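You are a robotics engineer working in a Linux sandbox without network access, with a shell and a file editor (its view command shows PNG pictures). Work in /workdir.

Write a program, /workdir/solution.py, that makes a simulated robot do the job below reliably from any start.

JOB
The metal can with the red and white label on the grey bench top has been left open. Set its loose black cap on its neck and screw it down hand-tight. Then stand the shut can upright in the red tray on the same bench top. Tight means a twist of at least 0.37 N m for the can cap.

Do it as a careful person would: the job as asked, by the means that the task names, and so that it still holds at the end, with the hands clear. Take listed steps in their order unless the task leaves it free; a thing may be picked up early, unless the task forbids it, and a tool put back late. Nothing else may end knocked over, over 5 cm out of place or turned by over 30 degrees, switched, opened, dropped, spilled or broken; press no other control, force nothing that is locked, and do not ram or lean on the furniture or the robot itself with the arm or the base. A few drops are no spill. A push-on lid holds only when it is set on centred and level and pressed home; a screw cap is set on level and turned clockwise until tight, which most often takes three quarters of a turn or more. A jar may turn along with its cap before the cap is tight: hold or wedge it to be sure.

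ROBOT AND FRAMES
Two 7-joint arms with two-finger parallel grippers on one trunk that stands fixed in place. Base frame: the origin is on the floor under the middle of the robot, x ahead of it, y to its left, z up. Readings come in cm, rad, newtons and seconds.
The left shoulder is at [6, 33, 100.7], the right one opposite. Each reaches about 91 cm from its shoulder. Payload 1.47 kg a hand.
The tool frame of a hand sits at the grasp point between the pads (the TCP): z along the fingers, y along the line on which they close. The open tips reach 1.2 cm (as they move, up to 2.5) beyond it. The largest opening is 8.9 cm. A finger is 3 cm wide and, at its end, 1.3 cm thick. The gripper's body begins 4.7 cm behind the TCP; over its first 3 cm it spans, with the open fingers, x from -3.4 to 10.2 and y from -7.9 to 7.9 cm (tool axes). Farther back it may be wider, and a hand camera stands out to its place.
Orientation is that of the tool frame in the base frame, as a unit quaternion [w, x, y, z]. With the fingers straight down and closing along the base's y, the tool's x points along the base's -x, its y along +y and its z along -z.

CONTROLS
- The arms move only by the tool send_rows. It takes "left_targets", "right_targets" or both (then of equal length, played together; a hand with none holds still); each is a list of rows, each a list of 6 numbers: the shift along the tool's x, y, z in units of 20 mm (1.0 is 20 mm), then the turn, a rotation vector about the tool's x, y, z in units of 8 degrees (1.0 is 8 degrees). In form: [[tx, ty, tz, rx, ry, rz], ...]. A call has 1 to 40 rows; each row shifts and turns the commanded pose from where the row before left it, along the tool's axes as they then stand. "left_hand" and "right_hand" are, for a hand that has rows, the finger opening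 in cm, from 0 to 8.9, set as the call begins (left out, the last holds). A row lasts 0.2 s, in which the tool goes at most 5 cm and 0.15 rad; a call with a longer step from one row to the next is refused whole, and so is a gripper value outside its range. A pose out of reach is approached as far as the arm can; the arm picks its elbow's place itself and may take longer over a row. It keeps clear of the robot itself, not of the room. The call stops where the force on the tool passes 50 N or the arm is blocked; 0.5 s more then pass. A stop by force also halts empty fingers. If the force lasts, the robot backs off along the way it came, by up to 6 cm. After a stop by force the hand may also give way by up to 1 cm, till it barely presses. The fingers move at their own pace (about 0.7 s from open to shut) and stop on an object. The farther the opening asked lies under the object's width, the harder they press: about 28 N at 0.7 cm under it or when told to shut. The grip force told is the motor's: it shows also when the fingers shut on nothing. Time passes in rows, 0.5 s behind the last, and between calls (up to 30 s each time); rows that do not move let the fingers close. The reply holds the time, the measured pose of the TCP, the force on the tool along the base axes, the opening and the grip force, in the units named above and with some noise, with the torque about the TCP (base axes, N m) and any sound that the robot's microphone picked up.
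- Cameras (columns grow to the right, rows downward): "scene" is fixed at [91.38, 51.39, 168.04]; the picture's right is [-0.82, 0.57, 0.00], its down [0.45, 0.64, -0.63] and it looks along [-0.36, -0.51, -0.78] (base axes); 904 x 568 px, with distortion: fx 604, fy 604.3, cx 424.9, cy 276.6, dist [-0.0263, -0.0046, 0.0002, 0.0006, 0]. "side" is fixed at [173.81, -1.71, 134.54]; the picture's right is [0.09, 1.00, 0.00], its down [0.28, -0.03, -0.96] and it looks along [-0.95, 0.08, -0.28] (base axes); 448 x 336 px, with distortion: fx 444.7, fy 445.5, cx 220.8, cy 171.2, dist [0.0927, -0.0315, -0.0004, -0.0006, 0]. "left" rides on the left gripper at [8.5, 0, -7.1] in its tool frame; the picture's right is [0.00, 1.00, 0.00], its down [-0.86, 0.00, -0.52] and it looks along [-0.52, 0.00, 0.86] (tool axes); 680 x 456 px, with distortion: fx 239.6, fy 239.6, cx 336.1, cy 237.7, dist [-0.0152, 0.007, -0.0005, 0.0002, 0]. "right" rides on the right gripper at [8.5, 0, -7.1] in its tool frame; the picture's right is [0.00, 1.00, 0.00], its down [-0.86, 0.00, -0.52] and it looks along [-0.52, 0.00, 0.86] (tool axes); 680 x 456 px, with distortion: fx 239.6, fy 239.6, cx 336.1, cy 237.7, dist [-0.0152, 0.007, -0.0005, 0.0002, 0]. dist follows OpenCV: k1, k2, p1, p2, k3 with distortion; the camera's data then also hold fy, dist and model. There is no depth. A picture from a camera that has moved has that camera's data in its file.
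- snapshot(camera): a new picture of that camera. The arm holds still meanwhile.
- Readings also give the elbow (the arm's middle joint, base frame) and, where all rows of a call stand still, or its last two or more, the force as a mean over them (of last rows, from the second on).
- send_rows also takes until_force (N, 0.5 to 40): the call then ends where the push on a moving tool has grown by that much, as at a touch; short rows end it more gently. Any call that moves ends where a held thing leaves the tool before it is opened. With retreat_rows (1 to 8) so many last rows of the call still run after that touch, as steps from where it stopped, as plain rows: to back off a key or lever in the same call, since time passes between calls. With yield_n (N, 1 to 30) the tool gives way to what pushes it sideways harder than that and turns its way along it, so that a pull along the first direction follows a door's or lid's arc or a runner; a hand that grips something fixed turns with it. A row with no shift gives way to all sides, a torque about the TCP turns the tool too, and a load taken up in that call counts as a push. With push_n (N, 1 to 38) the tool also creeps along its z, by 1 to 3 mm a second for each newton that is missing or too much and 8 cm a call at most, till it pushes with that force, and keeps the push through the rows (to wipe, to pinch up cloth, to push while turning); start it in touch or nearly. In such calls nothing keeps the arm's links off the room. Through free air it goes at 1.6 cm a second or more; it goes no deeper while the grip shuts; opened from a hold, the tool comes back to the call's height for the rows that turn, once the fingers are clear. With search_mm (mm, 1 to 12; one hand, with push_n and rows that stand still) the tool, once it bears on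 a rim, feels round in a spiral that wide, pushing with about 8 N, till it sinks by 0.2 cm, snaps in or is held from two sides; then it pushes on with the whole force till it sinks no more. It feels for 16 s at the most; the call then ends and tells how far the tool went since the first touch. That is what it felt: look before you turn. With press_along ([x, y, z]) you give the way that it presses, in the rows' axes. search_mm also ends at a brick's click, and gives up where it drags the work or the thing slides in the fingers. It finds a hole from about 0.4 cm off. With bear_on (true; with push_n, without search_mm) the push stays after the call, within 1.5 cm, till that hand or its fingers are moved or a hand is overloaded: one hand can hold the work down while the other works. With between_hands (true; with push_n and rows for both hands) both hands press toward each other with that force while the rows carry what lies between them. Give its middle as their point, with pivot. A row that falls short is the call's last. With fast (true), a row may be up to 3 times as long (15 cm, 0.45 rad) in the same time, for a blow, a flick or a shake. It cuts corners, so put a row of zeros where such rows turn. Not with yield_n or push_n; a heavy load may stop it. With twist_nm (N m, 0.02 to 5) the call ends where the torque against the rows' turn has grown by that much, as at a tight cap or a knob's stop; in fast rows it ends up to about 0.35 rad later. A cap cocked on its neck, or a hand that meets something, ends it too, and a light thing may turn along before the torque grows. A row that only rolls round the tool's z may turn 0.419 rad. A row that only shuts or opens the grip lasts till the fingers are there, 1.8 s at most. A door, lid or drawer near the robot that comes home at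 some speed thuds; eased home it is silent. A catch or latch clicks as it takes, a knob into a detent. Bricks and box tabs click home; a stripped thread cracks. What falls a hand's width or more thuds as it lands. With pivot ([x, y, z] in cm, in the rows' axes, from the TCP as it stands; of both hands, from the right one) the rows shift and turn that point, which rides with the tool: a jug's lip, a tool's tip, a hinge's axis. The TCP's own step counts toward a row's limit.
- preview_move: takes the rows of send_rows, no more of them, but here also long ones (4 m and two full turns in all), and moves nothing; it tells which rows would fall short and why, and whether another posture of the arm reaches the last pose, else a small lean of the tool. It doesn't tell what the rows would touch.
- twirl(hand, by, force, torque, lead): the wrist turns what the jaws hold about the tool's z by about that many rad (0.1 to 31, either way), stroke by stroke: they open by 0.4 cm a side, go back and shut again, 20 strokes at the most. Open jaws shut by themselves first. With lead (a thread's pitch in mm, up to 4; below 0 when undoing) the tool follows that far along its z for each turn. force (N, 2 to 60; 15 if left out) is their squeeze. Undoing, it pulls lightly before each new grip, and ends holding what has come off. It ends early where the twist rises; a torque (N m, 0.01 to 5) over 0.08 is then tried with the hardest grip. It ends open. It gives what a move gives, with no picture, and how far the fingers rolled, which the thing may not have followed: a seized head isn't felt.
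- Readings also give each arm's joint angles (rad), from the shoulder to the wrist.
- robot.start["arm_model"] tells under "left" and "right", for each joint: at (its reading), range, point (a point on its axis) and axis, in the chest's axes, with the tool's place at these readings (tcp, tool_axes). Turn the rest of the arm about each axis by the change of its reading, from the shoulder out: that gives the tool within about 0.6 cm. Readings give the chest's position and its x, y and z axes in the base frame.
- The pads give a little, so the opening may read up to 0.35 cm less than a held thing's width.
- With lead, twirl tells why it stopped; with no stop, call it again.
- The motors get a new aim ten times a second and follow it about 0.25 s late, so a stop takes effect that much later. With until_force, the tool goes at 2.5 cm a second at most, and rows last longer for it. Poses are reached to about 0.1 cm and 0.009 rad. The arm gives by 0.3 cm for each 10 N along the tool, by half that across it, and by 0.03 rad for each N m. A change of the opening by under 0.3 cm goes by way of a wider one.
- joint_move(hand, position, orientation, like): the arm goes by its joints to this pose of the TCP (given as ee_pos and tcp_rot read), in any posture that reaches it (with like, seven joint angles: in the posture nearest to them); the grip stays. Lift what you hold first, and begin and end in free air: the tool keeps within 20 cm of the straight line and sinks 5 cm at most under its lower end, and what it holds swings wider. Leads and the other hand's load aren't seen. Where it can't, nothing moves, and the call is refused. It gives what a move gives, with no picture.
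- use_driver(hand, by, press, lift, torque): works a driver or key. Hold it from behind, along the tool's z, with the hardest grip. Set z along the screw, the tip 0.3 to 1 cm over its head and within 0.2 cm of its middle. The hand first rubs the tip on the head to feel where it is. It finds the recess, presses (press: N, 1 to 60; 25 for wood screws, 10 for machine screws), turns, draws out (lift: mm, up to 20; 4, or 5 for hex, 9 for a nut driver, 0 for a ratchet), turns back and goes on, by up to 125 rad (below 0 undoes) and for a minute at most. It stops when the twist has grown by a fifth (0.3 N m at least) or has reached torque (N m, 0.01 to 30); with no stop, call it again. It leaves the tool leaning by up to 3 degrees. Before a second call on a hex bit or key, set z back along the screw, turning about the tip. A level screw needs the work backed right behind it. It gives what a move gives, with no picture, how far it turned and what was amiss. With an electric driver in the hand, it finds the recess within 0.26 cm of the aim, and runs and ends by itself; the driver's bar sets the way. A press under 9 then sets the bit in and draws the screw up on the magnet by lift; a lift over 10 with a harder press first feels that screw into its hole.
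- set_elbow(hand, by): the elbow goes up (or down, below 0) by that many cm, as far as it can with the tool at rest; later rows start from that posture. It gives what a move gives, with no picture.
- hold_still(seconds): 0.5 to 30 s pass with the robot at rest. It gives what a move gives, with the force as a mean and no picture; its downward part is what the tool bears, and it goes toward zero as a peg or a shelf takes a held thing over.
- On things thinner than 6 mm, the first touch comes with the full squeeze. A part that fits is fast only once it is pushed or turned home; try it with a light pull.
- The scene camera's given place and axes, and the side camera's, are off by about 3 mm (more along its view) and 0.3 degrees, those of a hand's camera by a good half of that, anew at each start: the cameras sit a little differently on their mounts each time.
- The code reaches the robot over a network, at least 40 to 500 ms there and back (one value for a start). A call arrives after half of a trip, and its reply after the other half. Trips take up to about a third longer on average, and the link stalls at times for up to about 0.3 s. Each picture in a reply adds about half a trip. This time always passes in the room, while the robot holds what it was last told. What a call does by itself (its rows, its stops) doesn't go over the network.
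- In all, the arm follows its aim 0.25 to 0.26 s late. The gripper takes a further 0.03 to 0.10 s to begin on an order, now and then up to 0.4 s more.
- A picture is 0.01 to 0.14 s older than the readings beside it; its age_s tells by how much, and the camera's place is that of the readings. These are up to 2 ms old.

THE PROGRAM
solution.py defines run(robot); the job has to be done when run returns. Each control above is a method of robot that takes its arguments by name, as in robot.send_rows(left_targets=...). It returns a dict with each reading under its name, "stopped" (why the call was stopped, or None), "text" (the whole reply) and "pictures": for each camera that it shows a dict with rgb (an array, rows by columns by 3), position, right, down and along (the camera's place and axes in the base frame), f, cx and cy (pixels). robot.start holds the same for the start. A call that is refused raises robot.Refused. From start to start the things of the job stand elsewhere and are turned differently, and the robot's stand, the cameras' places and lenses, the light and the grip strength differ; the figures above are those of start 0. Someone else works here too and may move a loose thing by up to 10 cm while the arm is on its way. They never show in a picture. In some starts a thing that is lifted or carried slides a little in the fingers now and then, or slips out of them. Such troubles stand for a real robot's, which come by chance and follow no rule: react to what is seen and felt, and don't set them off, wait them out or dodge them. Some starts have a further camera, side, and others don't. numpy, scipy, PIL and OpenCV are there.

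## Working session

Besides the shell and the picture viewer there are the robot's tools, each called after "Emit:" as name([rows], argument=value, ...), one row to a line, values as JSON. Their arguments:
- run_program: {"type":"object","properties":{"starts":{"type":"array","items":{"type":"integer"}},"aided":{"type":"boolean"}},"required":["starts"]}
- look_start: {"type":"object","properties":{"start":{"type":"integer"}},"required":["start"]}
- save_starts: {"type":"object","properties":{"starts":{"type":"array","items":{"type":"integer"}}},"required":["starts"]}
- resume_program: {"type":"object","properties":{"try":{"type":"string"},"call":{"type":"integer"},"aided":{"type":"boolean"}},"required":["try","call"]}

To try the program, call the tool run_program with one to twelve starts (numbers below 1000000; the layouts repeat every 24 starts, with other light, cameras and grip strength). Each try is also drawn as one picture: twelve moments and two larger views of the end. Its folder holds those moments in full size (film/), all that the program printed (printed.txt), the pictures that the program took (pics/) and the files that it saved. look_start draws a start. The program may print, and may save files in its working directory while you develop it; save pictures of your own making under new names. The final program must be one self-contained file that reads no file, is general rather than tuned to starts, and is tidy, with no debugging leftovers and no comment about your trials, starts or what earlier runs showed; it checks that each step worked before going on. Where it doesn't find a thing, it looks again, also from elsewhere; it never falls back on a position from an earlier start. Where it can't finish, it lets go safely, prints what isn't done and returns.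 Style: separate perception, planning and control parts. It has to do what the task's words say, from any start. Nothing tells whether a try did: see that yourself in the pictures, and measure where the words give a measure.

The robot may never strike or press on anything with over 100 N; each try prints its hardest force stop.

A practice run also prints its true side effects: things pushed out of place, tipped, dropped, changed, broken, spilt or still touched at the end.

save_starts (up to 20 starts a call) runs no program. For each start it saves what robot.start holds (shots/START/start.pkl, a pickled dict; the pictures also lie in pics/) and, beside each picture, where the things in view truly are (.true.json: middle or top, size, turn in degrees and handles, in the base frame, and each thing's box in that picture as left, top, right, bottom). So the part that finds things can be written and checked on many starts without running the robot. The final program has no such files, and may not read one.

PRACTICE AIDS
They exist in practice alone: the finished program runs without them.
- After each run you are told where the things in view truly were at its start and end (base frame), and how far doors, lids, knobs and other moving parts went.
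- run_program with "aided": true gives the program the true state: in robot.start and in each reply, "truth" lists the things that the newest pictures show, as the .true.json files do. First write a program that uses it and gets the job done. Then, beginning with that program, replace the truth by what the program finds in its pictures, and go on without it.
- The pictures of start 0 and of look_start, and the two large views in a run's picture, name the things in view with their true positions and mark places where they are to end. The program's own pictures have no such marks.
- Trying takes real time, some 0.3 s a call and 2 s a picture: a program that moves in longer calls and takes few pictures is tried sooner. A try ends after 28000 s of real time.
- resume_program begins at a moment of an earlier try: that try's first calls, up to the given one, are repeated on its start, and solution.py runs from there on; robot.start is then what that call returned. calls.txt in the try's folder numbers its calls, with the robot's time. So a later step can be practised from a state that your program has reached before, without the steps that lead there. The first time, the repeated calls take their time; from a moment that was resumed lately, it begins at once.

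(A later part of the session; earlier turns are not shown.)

View /workdir/runs/075_start527/film.png

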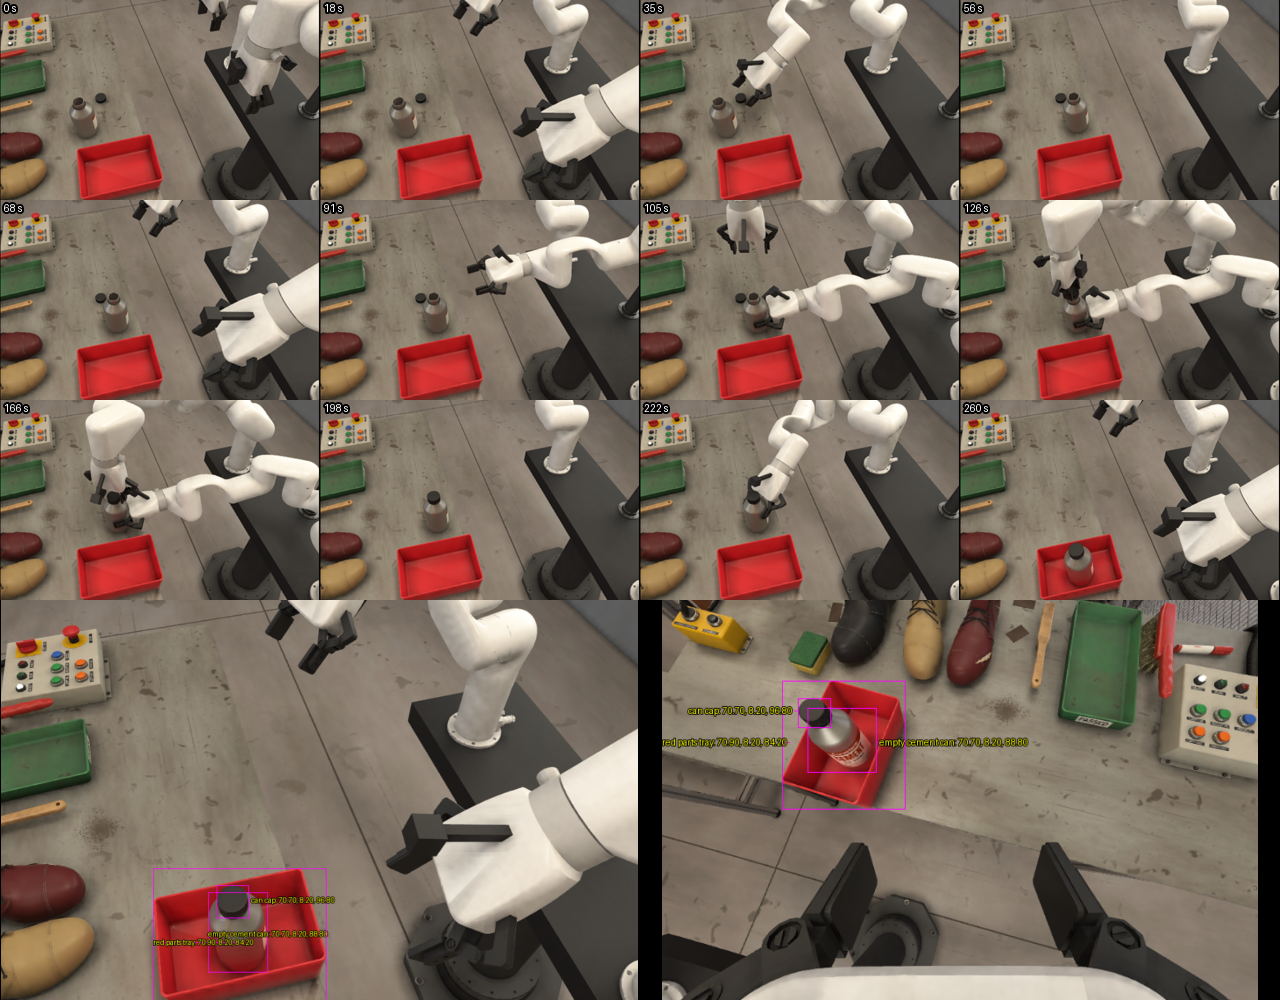

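View /workdir/runs/075_start536/film.png

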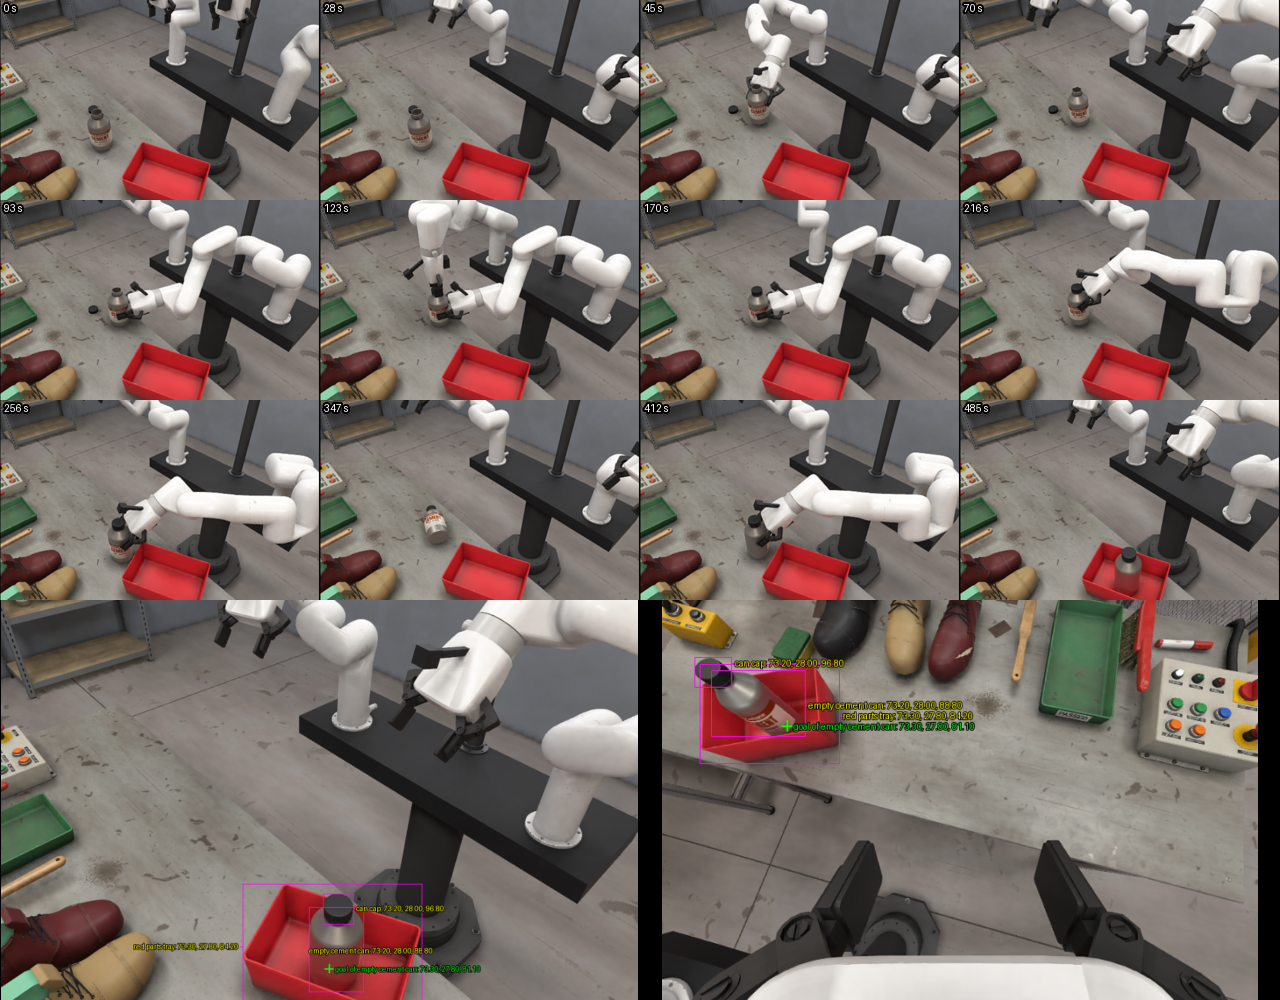

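```bash
cd /workdir/runs; ls 075_start527 075_start527/film; tail -32 075_start527/calls.txt | cut -c1-220
```

```text
075_start527:
calls.txt
film
film.png
pics
printed.txt
solution.py

075_start527/film:
00_0s.png
01_18s.png
02_35s.png
03_56s.png
04_68s.png
05_91s.png
06_105s.png
07_126s.png
08_166s.png
09_198s.png
10_222s.png
11_260s.png
84 197.6 s send_rows
85 200.7 s send_rows
86 203.2 s send_rows
87 203.4 s snapshot
88 203.8 s snapshot
89 209.3 s send_rows
90 210.9 s send_rows
91 211.1 s preview_move
92 212.4 s send_rows
93 212.7 s snapshot
94 214.4 s send_rows
95 214.7 s snapshot
96 215.8 s send_rows
97 216.7 s send_rows
98 220.3 s send_rows
99 222.1 s send_rows
100 223.9 s send_rows
101 224.1 s snapshot
102 227.4 s send_rows
103 233.4 s send_rows
104 235.1 s send_rows
105 237.7 s send_rows
106 239.2 s send_rows
107 243.8 s send_rows
108 245.4 s joint_move
109 246.9 s set_elbow
110 252.2 s joint_move
111 253.7 s set_elbow
112 256.5 s send_rows
113 259.0 s send_rows
114 259.2 s snapshot
115 259.6 s snapshot
```

Emit:
run_program(starts=[537,538,539,540,541,542,543,544,545,546,547,548], aided=false)

```text
start 537: the program ran to its end; ended at 287 s after 142 calls; force stops 0; side effects: none; picture: runs/076_start537/film.png
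truly, at the start (base frame, cm): empty cement can middle [82.6, -13.9, 88.4], turned 92.0 degrees; red parts tray middle [73.5, 30.3, 84.2], turned -21.0 degrees
truly, at the end (base frame, cm): empty cement can middle [73.3, 30.5, 88.8], turned 80.0 degrees; red parts tray middle [73.5, 30.3, 84.2], turned -21.0 degrees; can cap middle [73.3, 30.5, 96.8], turned -6.0 degrees
truly, parts that move: left out button slides from 0 (shut) to 4 (open) mm: -0 at the start, -0 to -0 on the way, -0 at the end; enabling button slides from 0 (shut) to 4 (open) mm: -0 at the start, -0 to -0 on the way, -0 at the end; mode switch turns from 0 (shut) to 60 (open) degrees: 0 at the start, 0 to 0 on the way, 0 at the end
The cap is tightened to 0.69 N m.
Done: the can is shut tight and stands in the tray.

start 538: the program ran to its end; ended at 407 s after 173 calls; force stops 0; side effects: none; picture: runs/076_start538/film.png
truly, at the start (base frame, cm): empty cement can middle [73.4, -10.2, 88.4], turned -84.0 degrees; red parts tray middle [70.0, 6.5, 84.2], turned 8.0 degrees
truly, at the end (base frame, cm): empty cement can middle [69.6, 6.7, 88.8], turned -80.0 degrees; red parts tray middle [70.0, 6.5, 84.2], turned 8.0 degrees; can cap middle [69.6, 6.7, 96.8], turned 10.0 degrees
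truly, parts that move: left out button slides from 0 (shut) to 4 (open) mm: -0 at the start, -0 to -0 on the way, -0 at the end; left in button slides from 0 (shut) to 4 (open) mm: -0 at the start, -0 to -0 on the way, -0 at the end; right out button slides from 0 (shut) to 4 (open) mm: -0 at the start, -0 to -0 on the way, -0 at the end; right in button slides from 0 (shut) to 4 (open) mm: -0 at the start, -0 to -0 on the way, -0 at the end
The cap is tightened to 0.69 N m.
Done: the can is shut tight and stands in the tray.

start 539: the program ran to its end; ended at 340 s after 148 calls; force stops 0; side effects: none; picture: runs/076_start539/film.png
truly, at the start (base frame, cm): empty cement can middle [70.3, -10.2, 88.4], turned 180.0 degrees; red parts tray middle [70.4, 23.0, 84.2], turned 70.0 degrees
truly, at the end (base frame, cm): empty cement can middle [70.3, 22.9, 88.8], turned 178.0 degrees; red parts tray middle [70.4, 23.0, 84.2], turned 70.0 degrees; can cap middle [70.3, 22.9, 96.8], turned 5.0 degrees
truly, parts that move: left out button slides from 0 (shut) to 4 (open) mm: -0 at the start, -0 to -0 on the way, -0 at the end; enabling button slides from 0 (shut) to 4 (open) mm: -0 at the start, -0 to -0 on the way, -0 at the end; mode switch turns from 0 (shut) to 60 (open) degrees: 0 at the start, 0 to 0 on the way, 0 at the end
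The cap is tightened to 0.61 N m.
Done: the can is shut tight and stands in the tray.

start 540: the program ran to its end; ended at 306 s after 154 calls; force stops 0; side effects: none; picture: runs/076_start540/film.png
truly, at the start (base frame, cm): empty cement can middle [83.6, -0.6, 88.4], turned 136.0 degrees; red parts tray middle [71.0, 47.4, 84.2], turned -54.0 degrees
truly, at the end (base frame, cm): empty cement can middle [71.0, 48.0, 88.8], turned 138.0 degrees; red parts tray middle [71.0, 47.4, 84.2], turned -54.0 degrees; can cap middle [71.0, 48.0, 96.8], turned 7.0 degrees
truly, parts that move: left out button slides from 0 (shut) to 4 (open) mm: -0 at the start, -0 to -0 on the way, -0 at the end; enabling button slides from 0 (shut) to 4 (open) mm: -0 at the start, -0 to -0 on the way, -0 at the end; mode switch turns from 0 (shut) to 60 (open) degrees: 0 at the start, 0 to 0 on the way, 0 at the end
The cap is tightened to 0.65 N m.
Done: the can is shut tight and stands in the tray.

start 541: the program ran to its end; ended at 284 s after 145 calls; force stops 0; side effects: none; picture: runs/076_start541/film.png
truly, at the start (base frame, cm): empty cement can middle [66.8, 3.0, 88.4], turned 38.0 degrees; red parts tray middle [72.8, 29.7, 84.2], turned 80.0 degrees
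truly, at the end (base frame, cm): empty cement can middle [72.9, 29.7, 88.8], turned 38.0 degrees; red parts tray middle [72.8, 29.7, 84.2], turned 80.0 degrees; can cap middle [72.9, 29.7, 96.8], turned 7.0 degrees
truly, parts that move: left out button slides from 0 (shut) to 4 (open) mm: -0 at the start, -0 to -0 on the way, -0 at the end; enabling button slides from 0 (shut) to 4 (open) mm: -0 at the start, -0 to -0 on the way, -0 at the end; mode switch turns from 0 (shut) to 60 (open) degrees: 0 at the start, 0 to 0 on the way, 0 at the end
The cap is tightened to 0.62 N m.
Done: the can is shut tight and stands in the tray.

start 542: the program ran to its end; ended at 322 s after 148 calls; force stops 0; side effects: none; picture: runs/076_start542/film.png
truly, at the start (base frame, cm): empty cement can middle [79.8, 9.1, 88.4], turned 151.0 degrees; red parts tray middle [67.0, 30.9, 84.2], turned -78.0 degrees
truly, at the end (base frame, cm): empty cement can middle [66.8, 31.3, 88.8], turned 149.0 degrees; red parts tray middle [67.0, 30.9, 84.2], turned -78.0 degrees; can cap middle [66.8, 31.3, 96.8], turned 6.0 degrees
truly, parts that move: left out button slides from 0 (shut) to 4 (open) mm: -0 at the start, -0 to -0 on the way, -0 at the end; enabling button slides from 0 (shut) to 4 (open) mm: -0 at the start, -0 to -0 on the way, -0 at the end; mode switch turns from 0 (shut) to 60 (open) degrees: 0 at the start, 0 to 0 on the way, 0 at the end
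The cap is tightened to 0.63 N m.
Done: the can is shut tight and stands in the tray.

start 543: the program ran to its end; ended at 412 s after 192 calls; force stops 0; side effects: none; picture: runs/076_start543/film.png
truly, at the start (base frame, cm): empty cement can middle [81.8, -9.2, 88.4], turned 41.0 degrees; red parts tray middle [71.6, 40.3, 84.2], turned 15.0 degrees
truly, at the end (base frame, cm): empty cement can middle [71.6, 40.2, 88.8], turned 70.0 degrees; red parts tray middle [71.6, 40.3, 84.2], turned 15.0 degrees; can cap middle [71.6, 40.2, 96.7], turned 29.0 degrees
truly, parts that move: left out button slides from 0 (shut) to 4 (open) mm: -0 at the start, -0 to -0 on the way, -0 at the end; enabling button slides from 0 (shut) to 4 (open) mm: -0 at the start, -0 to -0 on the way, -0 at the end; mode switch turns from 0 (shut) to 60 (open) degrees: 0 at the start, 0 to 0 on the way, 0 at the end
The cap is tightened to 0.67 N m.
Setback: what the left hand held has slipped
Setback: what the left hand held has slipped
Done: the can is shut tight and stands in the tray.

start 544: the program ran to its end; ended at 363 s after 144 calls; force stops 0; side effects: none; picture: runs/076_start544/film.png
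truly, at the start (base frame, cm): empty cement can middle [76.7, -3.3, 88.4], turned 129.0 degrees; red parts tray middle [74.3, 34.0, 84.2], turned 67.0 degrees
truly, at the end (base frame, cm): empty cement can middle [74.2, 34.0, 88.8], turned 138.0 degrees; red parts tray middle [74.3, 34.0, 84.2], turned 67.0 degrees; can cap middle [74.2, 34.0, 96.8], turned 14.0 degrees
truly, parts that move: left out button slides from 0 (shut) to 4 (open) mm: -0 at the start, -0 to -0 on the way, -0 at the end; enabling button slides from 0 (shut) to 4 (open) mm: -0 at the start, -0 to -0 on the way, -0 at the end; mode switch turns from 0 (shut) to 60 (open) degrees: 0 at the start, 0 to 0 on the way, 0 at the end
The cap is tightened to 0.68 N m.
Done: the can is shut tight and stands in the tray.

start 545: the program ran to its end; ended at 273 s after 139 calls; force stops 0; side effects: none; picture: runs/076_start545/film.png
truly, at the start (base frame, cm): empty cement can middle [78.4, -8.7, 88.4], turned -73.0 degrees; red parts tray middle [72.4, 19.6, 84.2], turned -90.0 degrees
truly, at the end (base frame, cm): empty cement can middle [72.5, 19.6, 88.8], turned -77.0 degrees; red parts tray middle [72.4, 19.6, 84.2], turned -90.0 degrees; can cap middle [72.5, 19.6, 96.8], turned 4.0 degrees
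truly, parts that move: left out button slides from 0 (shut) to 4 (open) mm: -0 at the start, -0 to -0 on the way, -0 at the end; enabling button slides from 0 (shut) to 4 (open) mm: -0 at the start, -0 to -0 on the way, -0 at the end
The cap is tightened to 0.64 N m.
Done: the can is shut tight and stands in the tray.

start 546: the program ran to its end; ended at 314 s after 150 calls; force stops 0; side effects: none; picture: runs/076_start546/film.png
truly, at the start (base frame, cm): empty cement can middle [77.5, -6.4, 88.4], turned -7.0 degrees; red parts tray middle [70.8, 30.5, 84.2], turned 23.0 degrees
truly, at the end (base frame, cm): empty cement can middle [70.7, 30.7, 88.8], turned -8.0 degrees; red parts tray middle [70.8, 30.5, 84.2], turned 23.0 degrees; can cap middle [70.7, 30.7, 96.8], turned 3.0 degrees
truly, parts that move: left out button slides from 0 (shut) to 4 (open) mm: -0 at the start, -0 to -0 on the way, -0 at the end; enabling button slides from 0 (shut) to 4 (open) mm: -0 at the start, -0 to -0 on the way, -0 at the end; mode switch turns from 0 (shut) to 60 (open) degrees: 0 at the start, 0 to 0 on the way, 0 at the end
The cap is tightened to 0.65 N m.
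Done: the can is shut tight and stands in the tray.

start 547: the program ran to its end; ended at 295 s after 143 calls; force stops 0; side effects: none; picture: runs/076_start547/film.png
truly, at the start (base frame, cm): empty cement can middle [73.2, -9.8, 88.4], turned -109.0 degrees; red parts tray middle [74.0, 10.7, 84.2], turned -151.0 degrees
truly, at the end (base frame, cm): empty cement can middle [74.1, 10.6, 88.8], turned -108.0 degrees; red parts tray middle [74.0, 10.7, 84.2], turned -151.0 degrees; can cap middle [74.1, 10.6, 96.8], turned 15.0 degrees
truly, parts that move: left out button slides from 0 (shut) to 4 (open) mm: -0 at the start, -0 to -0 on the way, -0 at the end
The cap is tightened to 0.70 N m.
Done: the can is shut tight and stands in the tray.

start 548: the program ran to its end; ended at 324 s after 139 calls; force stops 0; side effects: none; picture: runs/076_start548/film.png
truly, at the start (base frame, cm): empty cement can middle [80.6, 3.9, 88.4], turned -59.0 degrees; red parts tray middle [67.6, 31.8, 84.2], turned -152.0 degrees
truly, at the end (base frame, cm): empty cement can middle [67.8, 31.9, 88.8], turned -70.0 degrees; red parts tray middle [67.6, 31.8, 84.2], turned -152.0 degrees; can cap middle [67.8, 31.9, 96.8], turned -2.0 degrees
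truly, parts that move: left out button slides from 0 (shut) to 4 (open) mm: -0 at the start, -0 to -0 on the way, -0 at the end; enabling button slides from 0 (shut) to 4 (open) mm: -0 at the start, -0 to -0 on the way, -0 at the end; mode switch turns from 0 (shut) to 60 (open) degrees: 0 at the start, 0 to 0 on the way, 0 at the end
The cap is tightened to 0.61 N m.
Done: the can is shut tight and stands in the tray.
```

```bash
cd /workdir; python3 - <<'E'
from PIL import Image, ImageDraw
import glob
fs=sorted(glob.glob('runs/075_*/film.png')+glob.glob('runs/076_*/film.png'))
W,H=400,250
sheet=Image.new('RGB',(W*4,H*6))
for i,f in enumerate(fs):
    im=Image.open(f).convert('RGB').crop((640,600,1280,1000)).resize((W,H))
    ImageDraw.Draw(im).text((5,235),f.split('/')[1],fill=(255,255,0))
    sheet.paste(im,(i%4*W,i//4*H))
sheet.save('dev/ends_final.png')
sheet=Image.new('RGB',(1920,900))
for i,s in enumerate(['075_start531','075_start533','075_start535','076_start543']):
    im=Image.open(f'runs/{s}/film.png').convert('RGB').crop((0,0,1280,600)).resize((960,450))
    ImageDraw.Draw(im).text((100,3),s,fill=(255,255,0))
    sheet.paste(im,(i%2*960,i//2*450))
sheet.save('dev/slips_final.png')
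E
cmp solution.py dev/final_v6.py && cmp solution.py runs/076_start548/solution.py && cmp solution.py runs/075_start525/solution.py && echo same
```

```text
same
```

View /workdir/dev/ends_final.png

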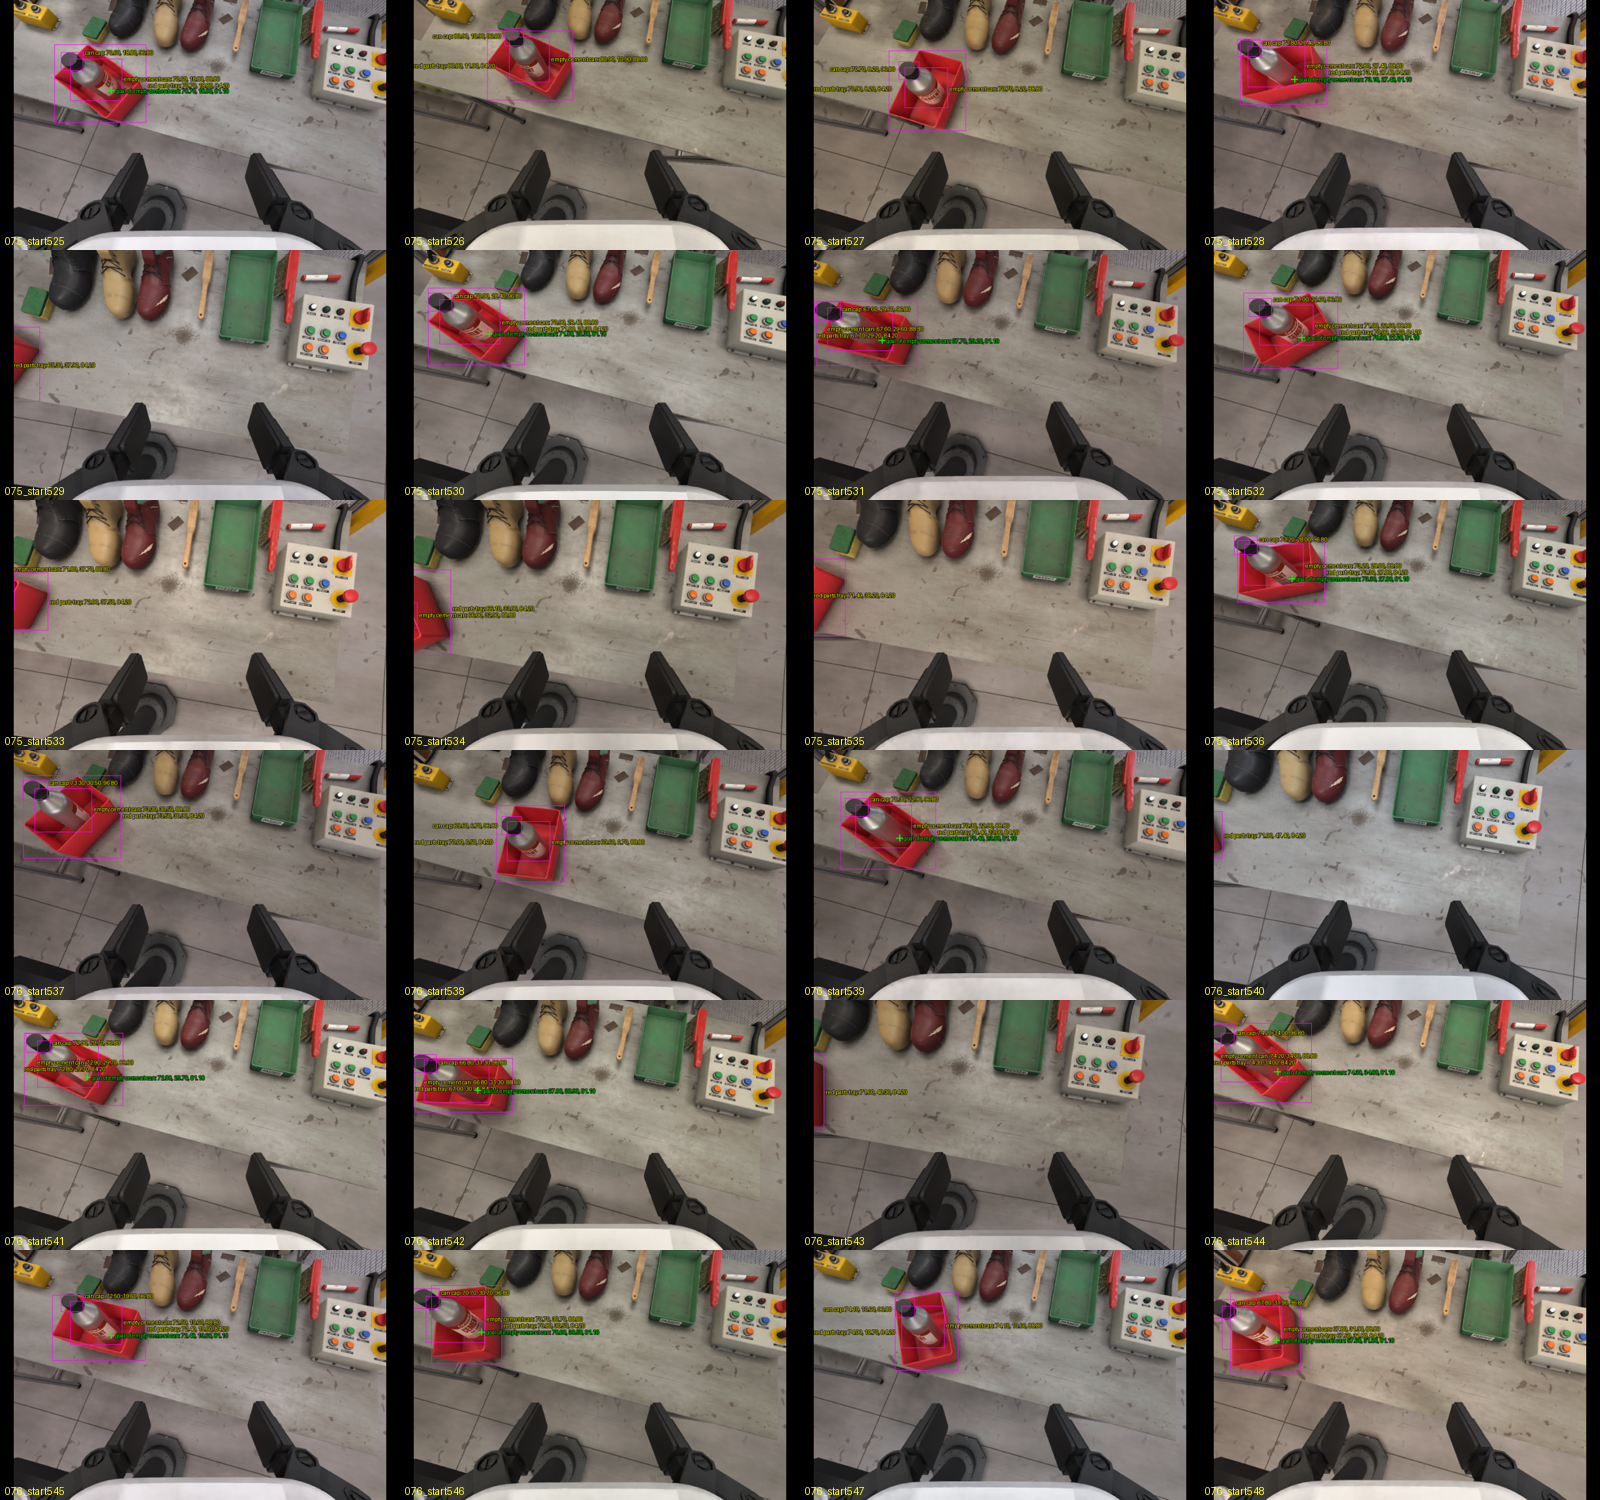

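View /workdir/dev/slips_final.png

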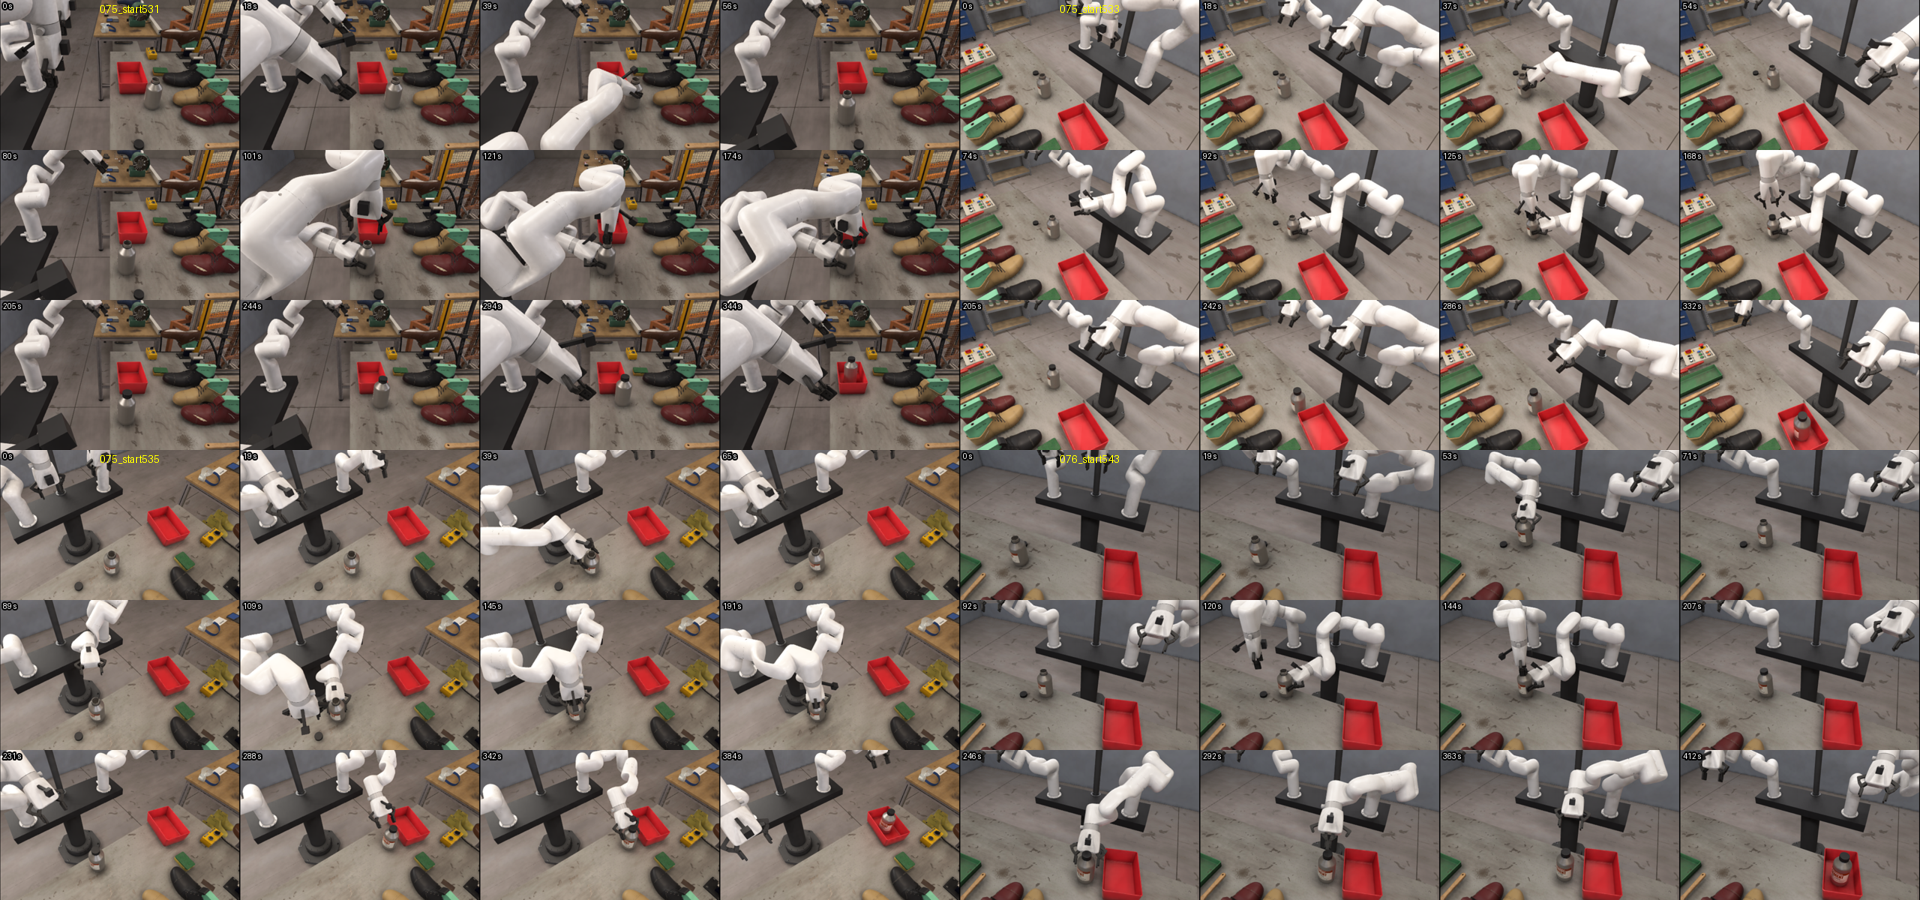

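```bash
cd /workdir; python3 - <<'E'
from PIL import Image, ImageDraw
sheet=Image.new('RGB',(1920,400))
for i,s in enumerate(['075_start529','075_start534','076_start540']):
    im=Image.open(f'runs/{s}/film.png').convert('RGB').crop((0,600,640,1000))
    ImageDraw.Draw(im).text((5,3),s,fill=(255,255,0))
    sheet.paste(im,(i*640,0))
sheet.save('dev/ends_three.png')
E
```

```text
(no output)
```

View /workdir/dev/ends_three.png

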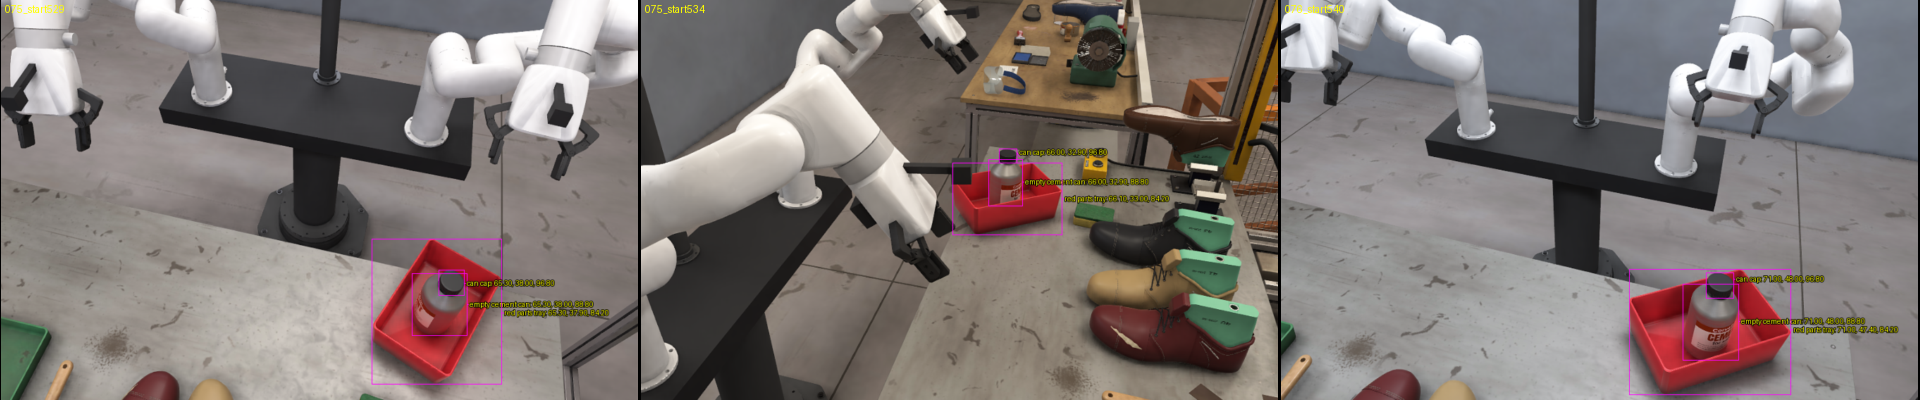

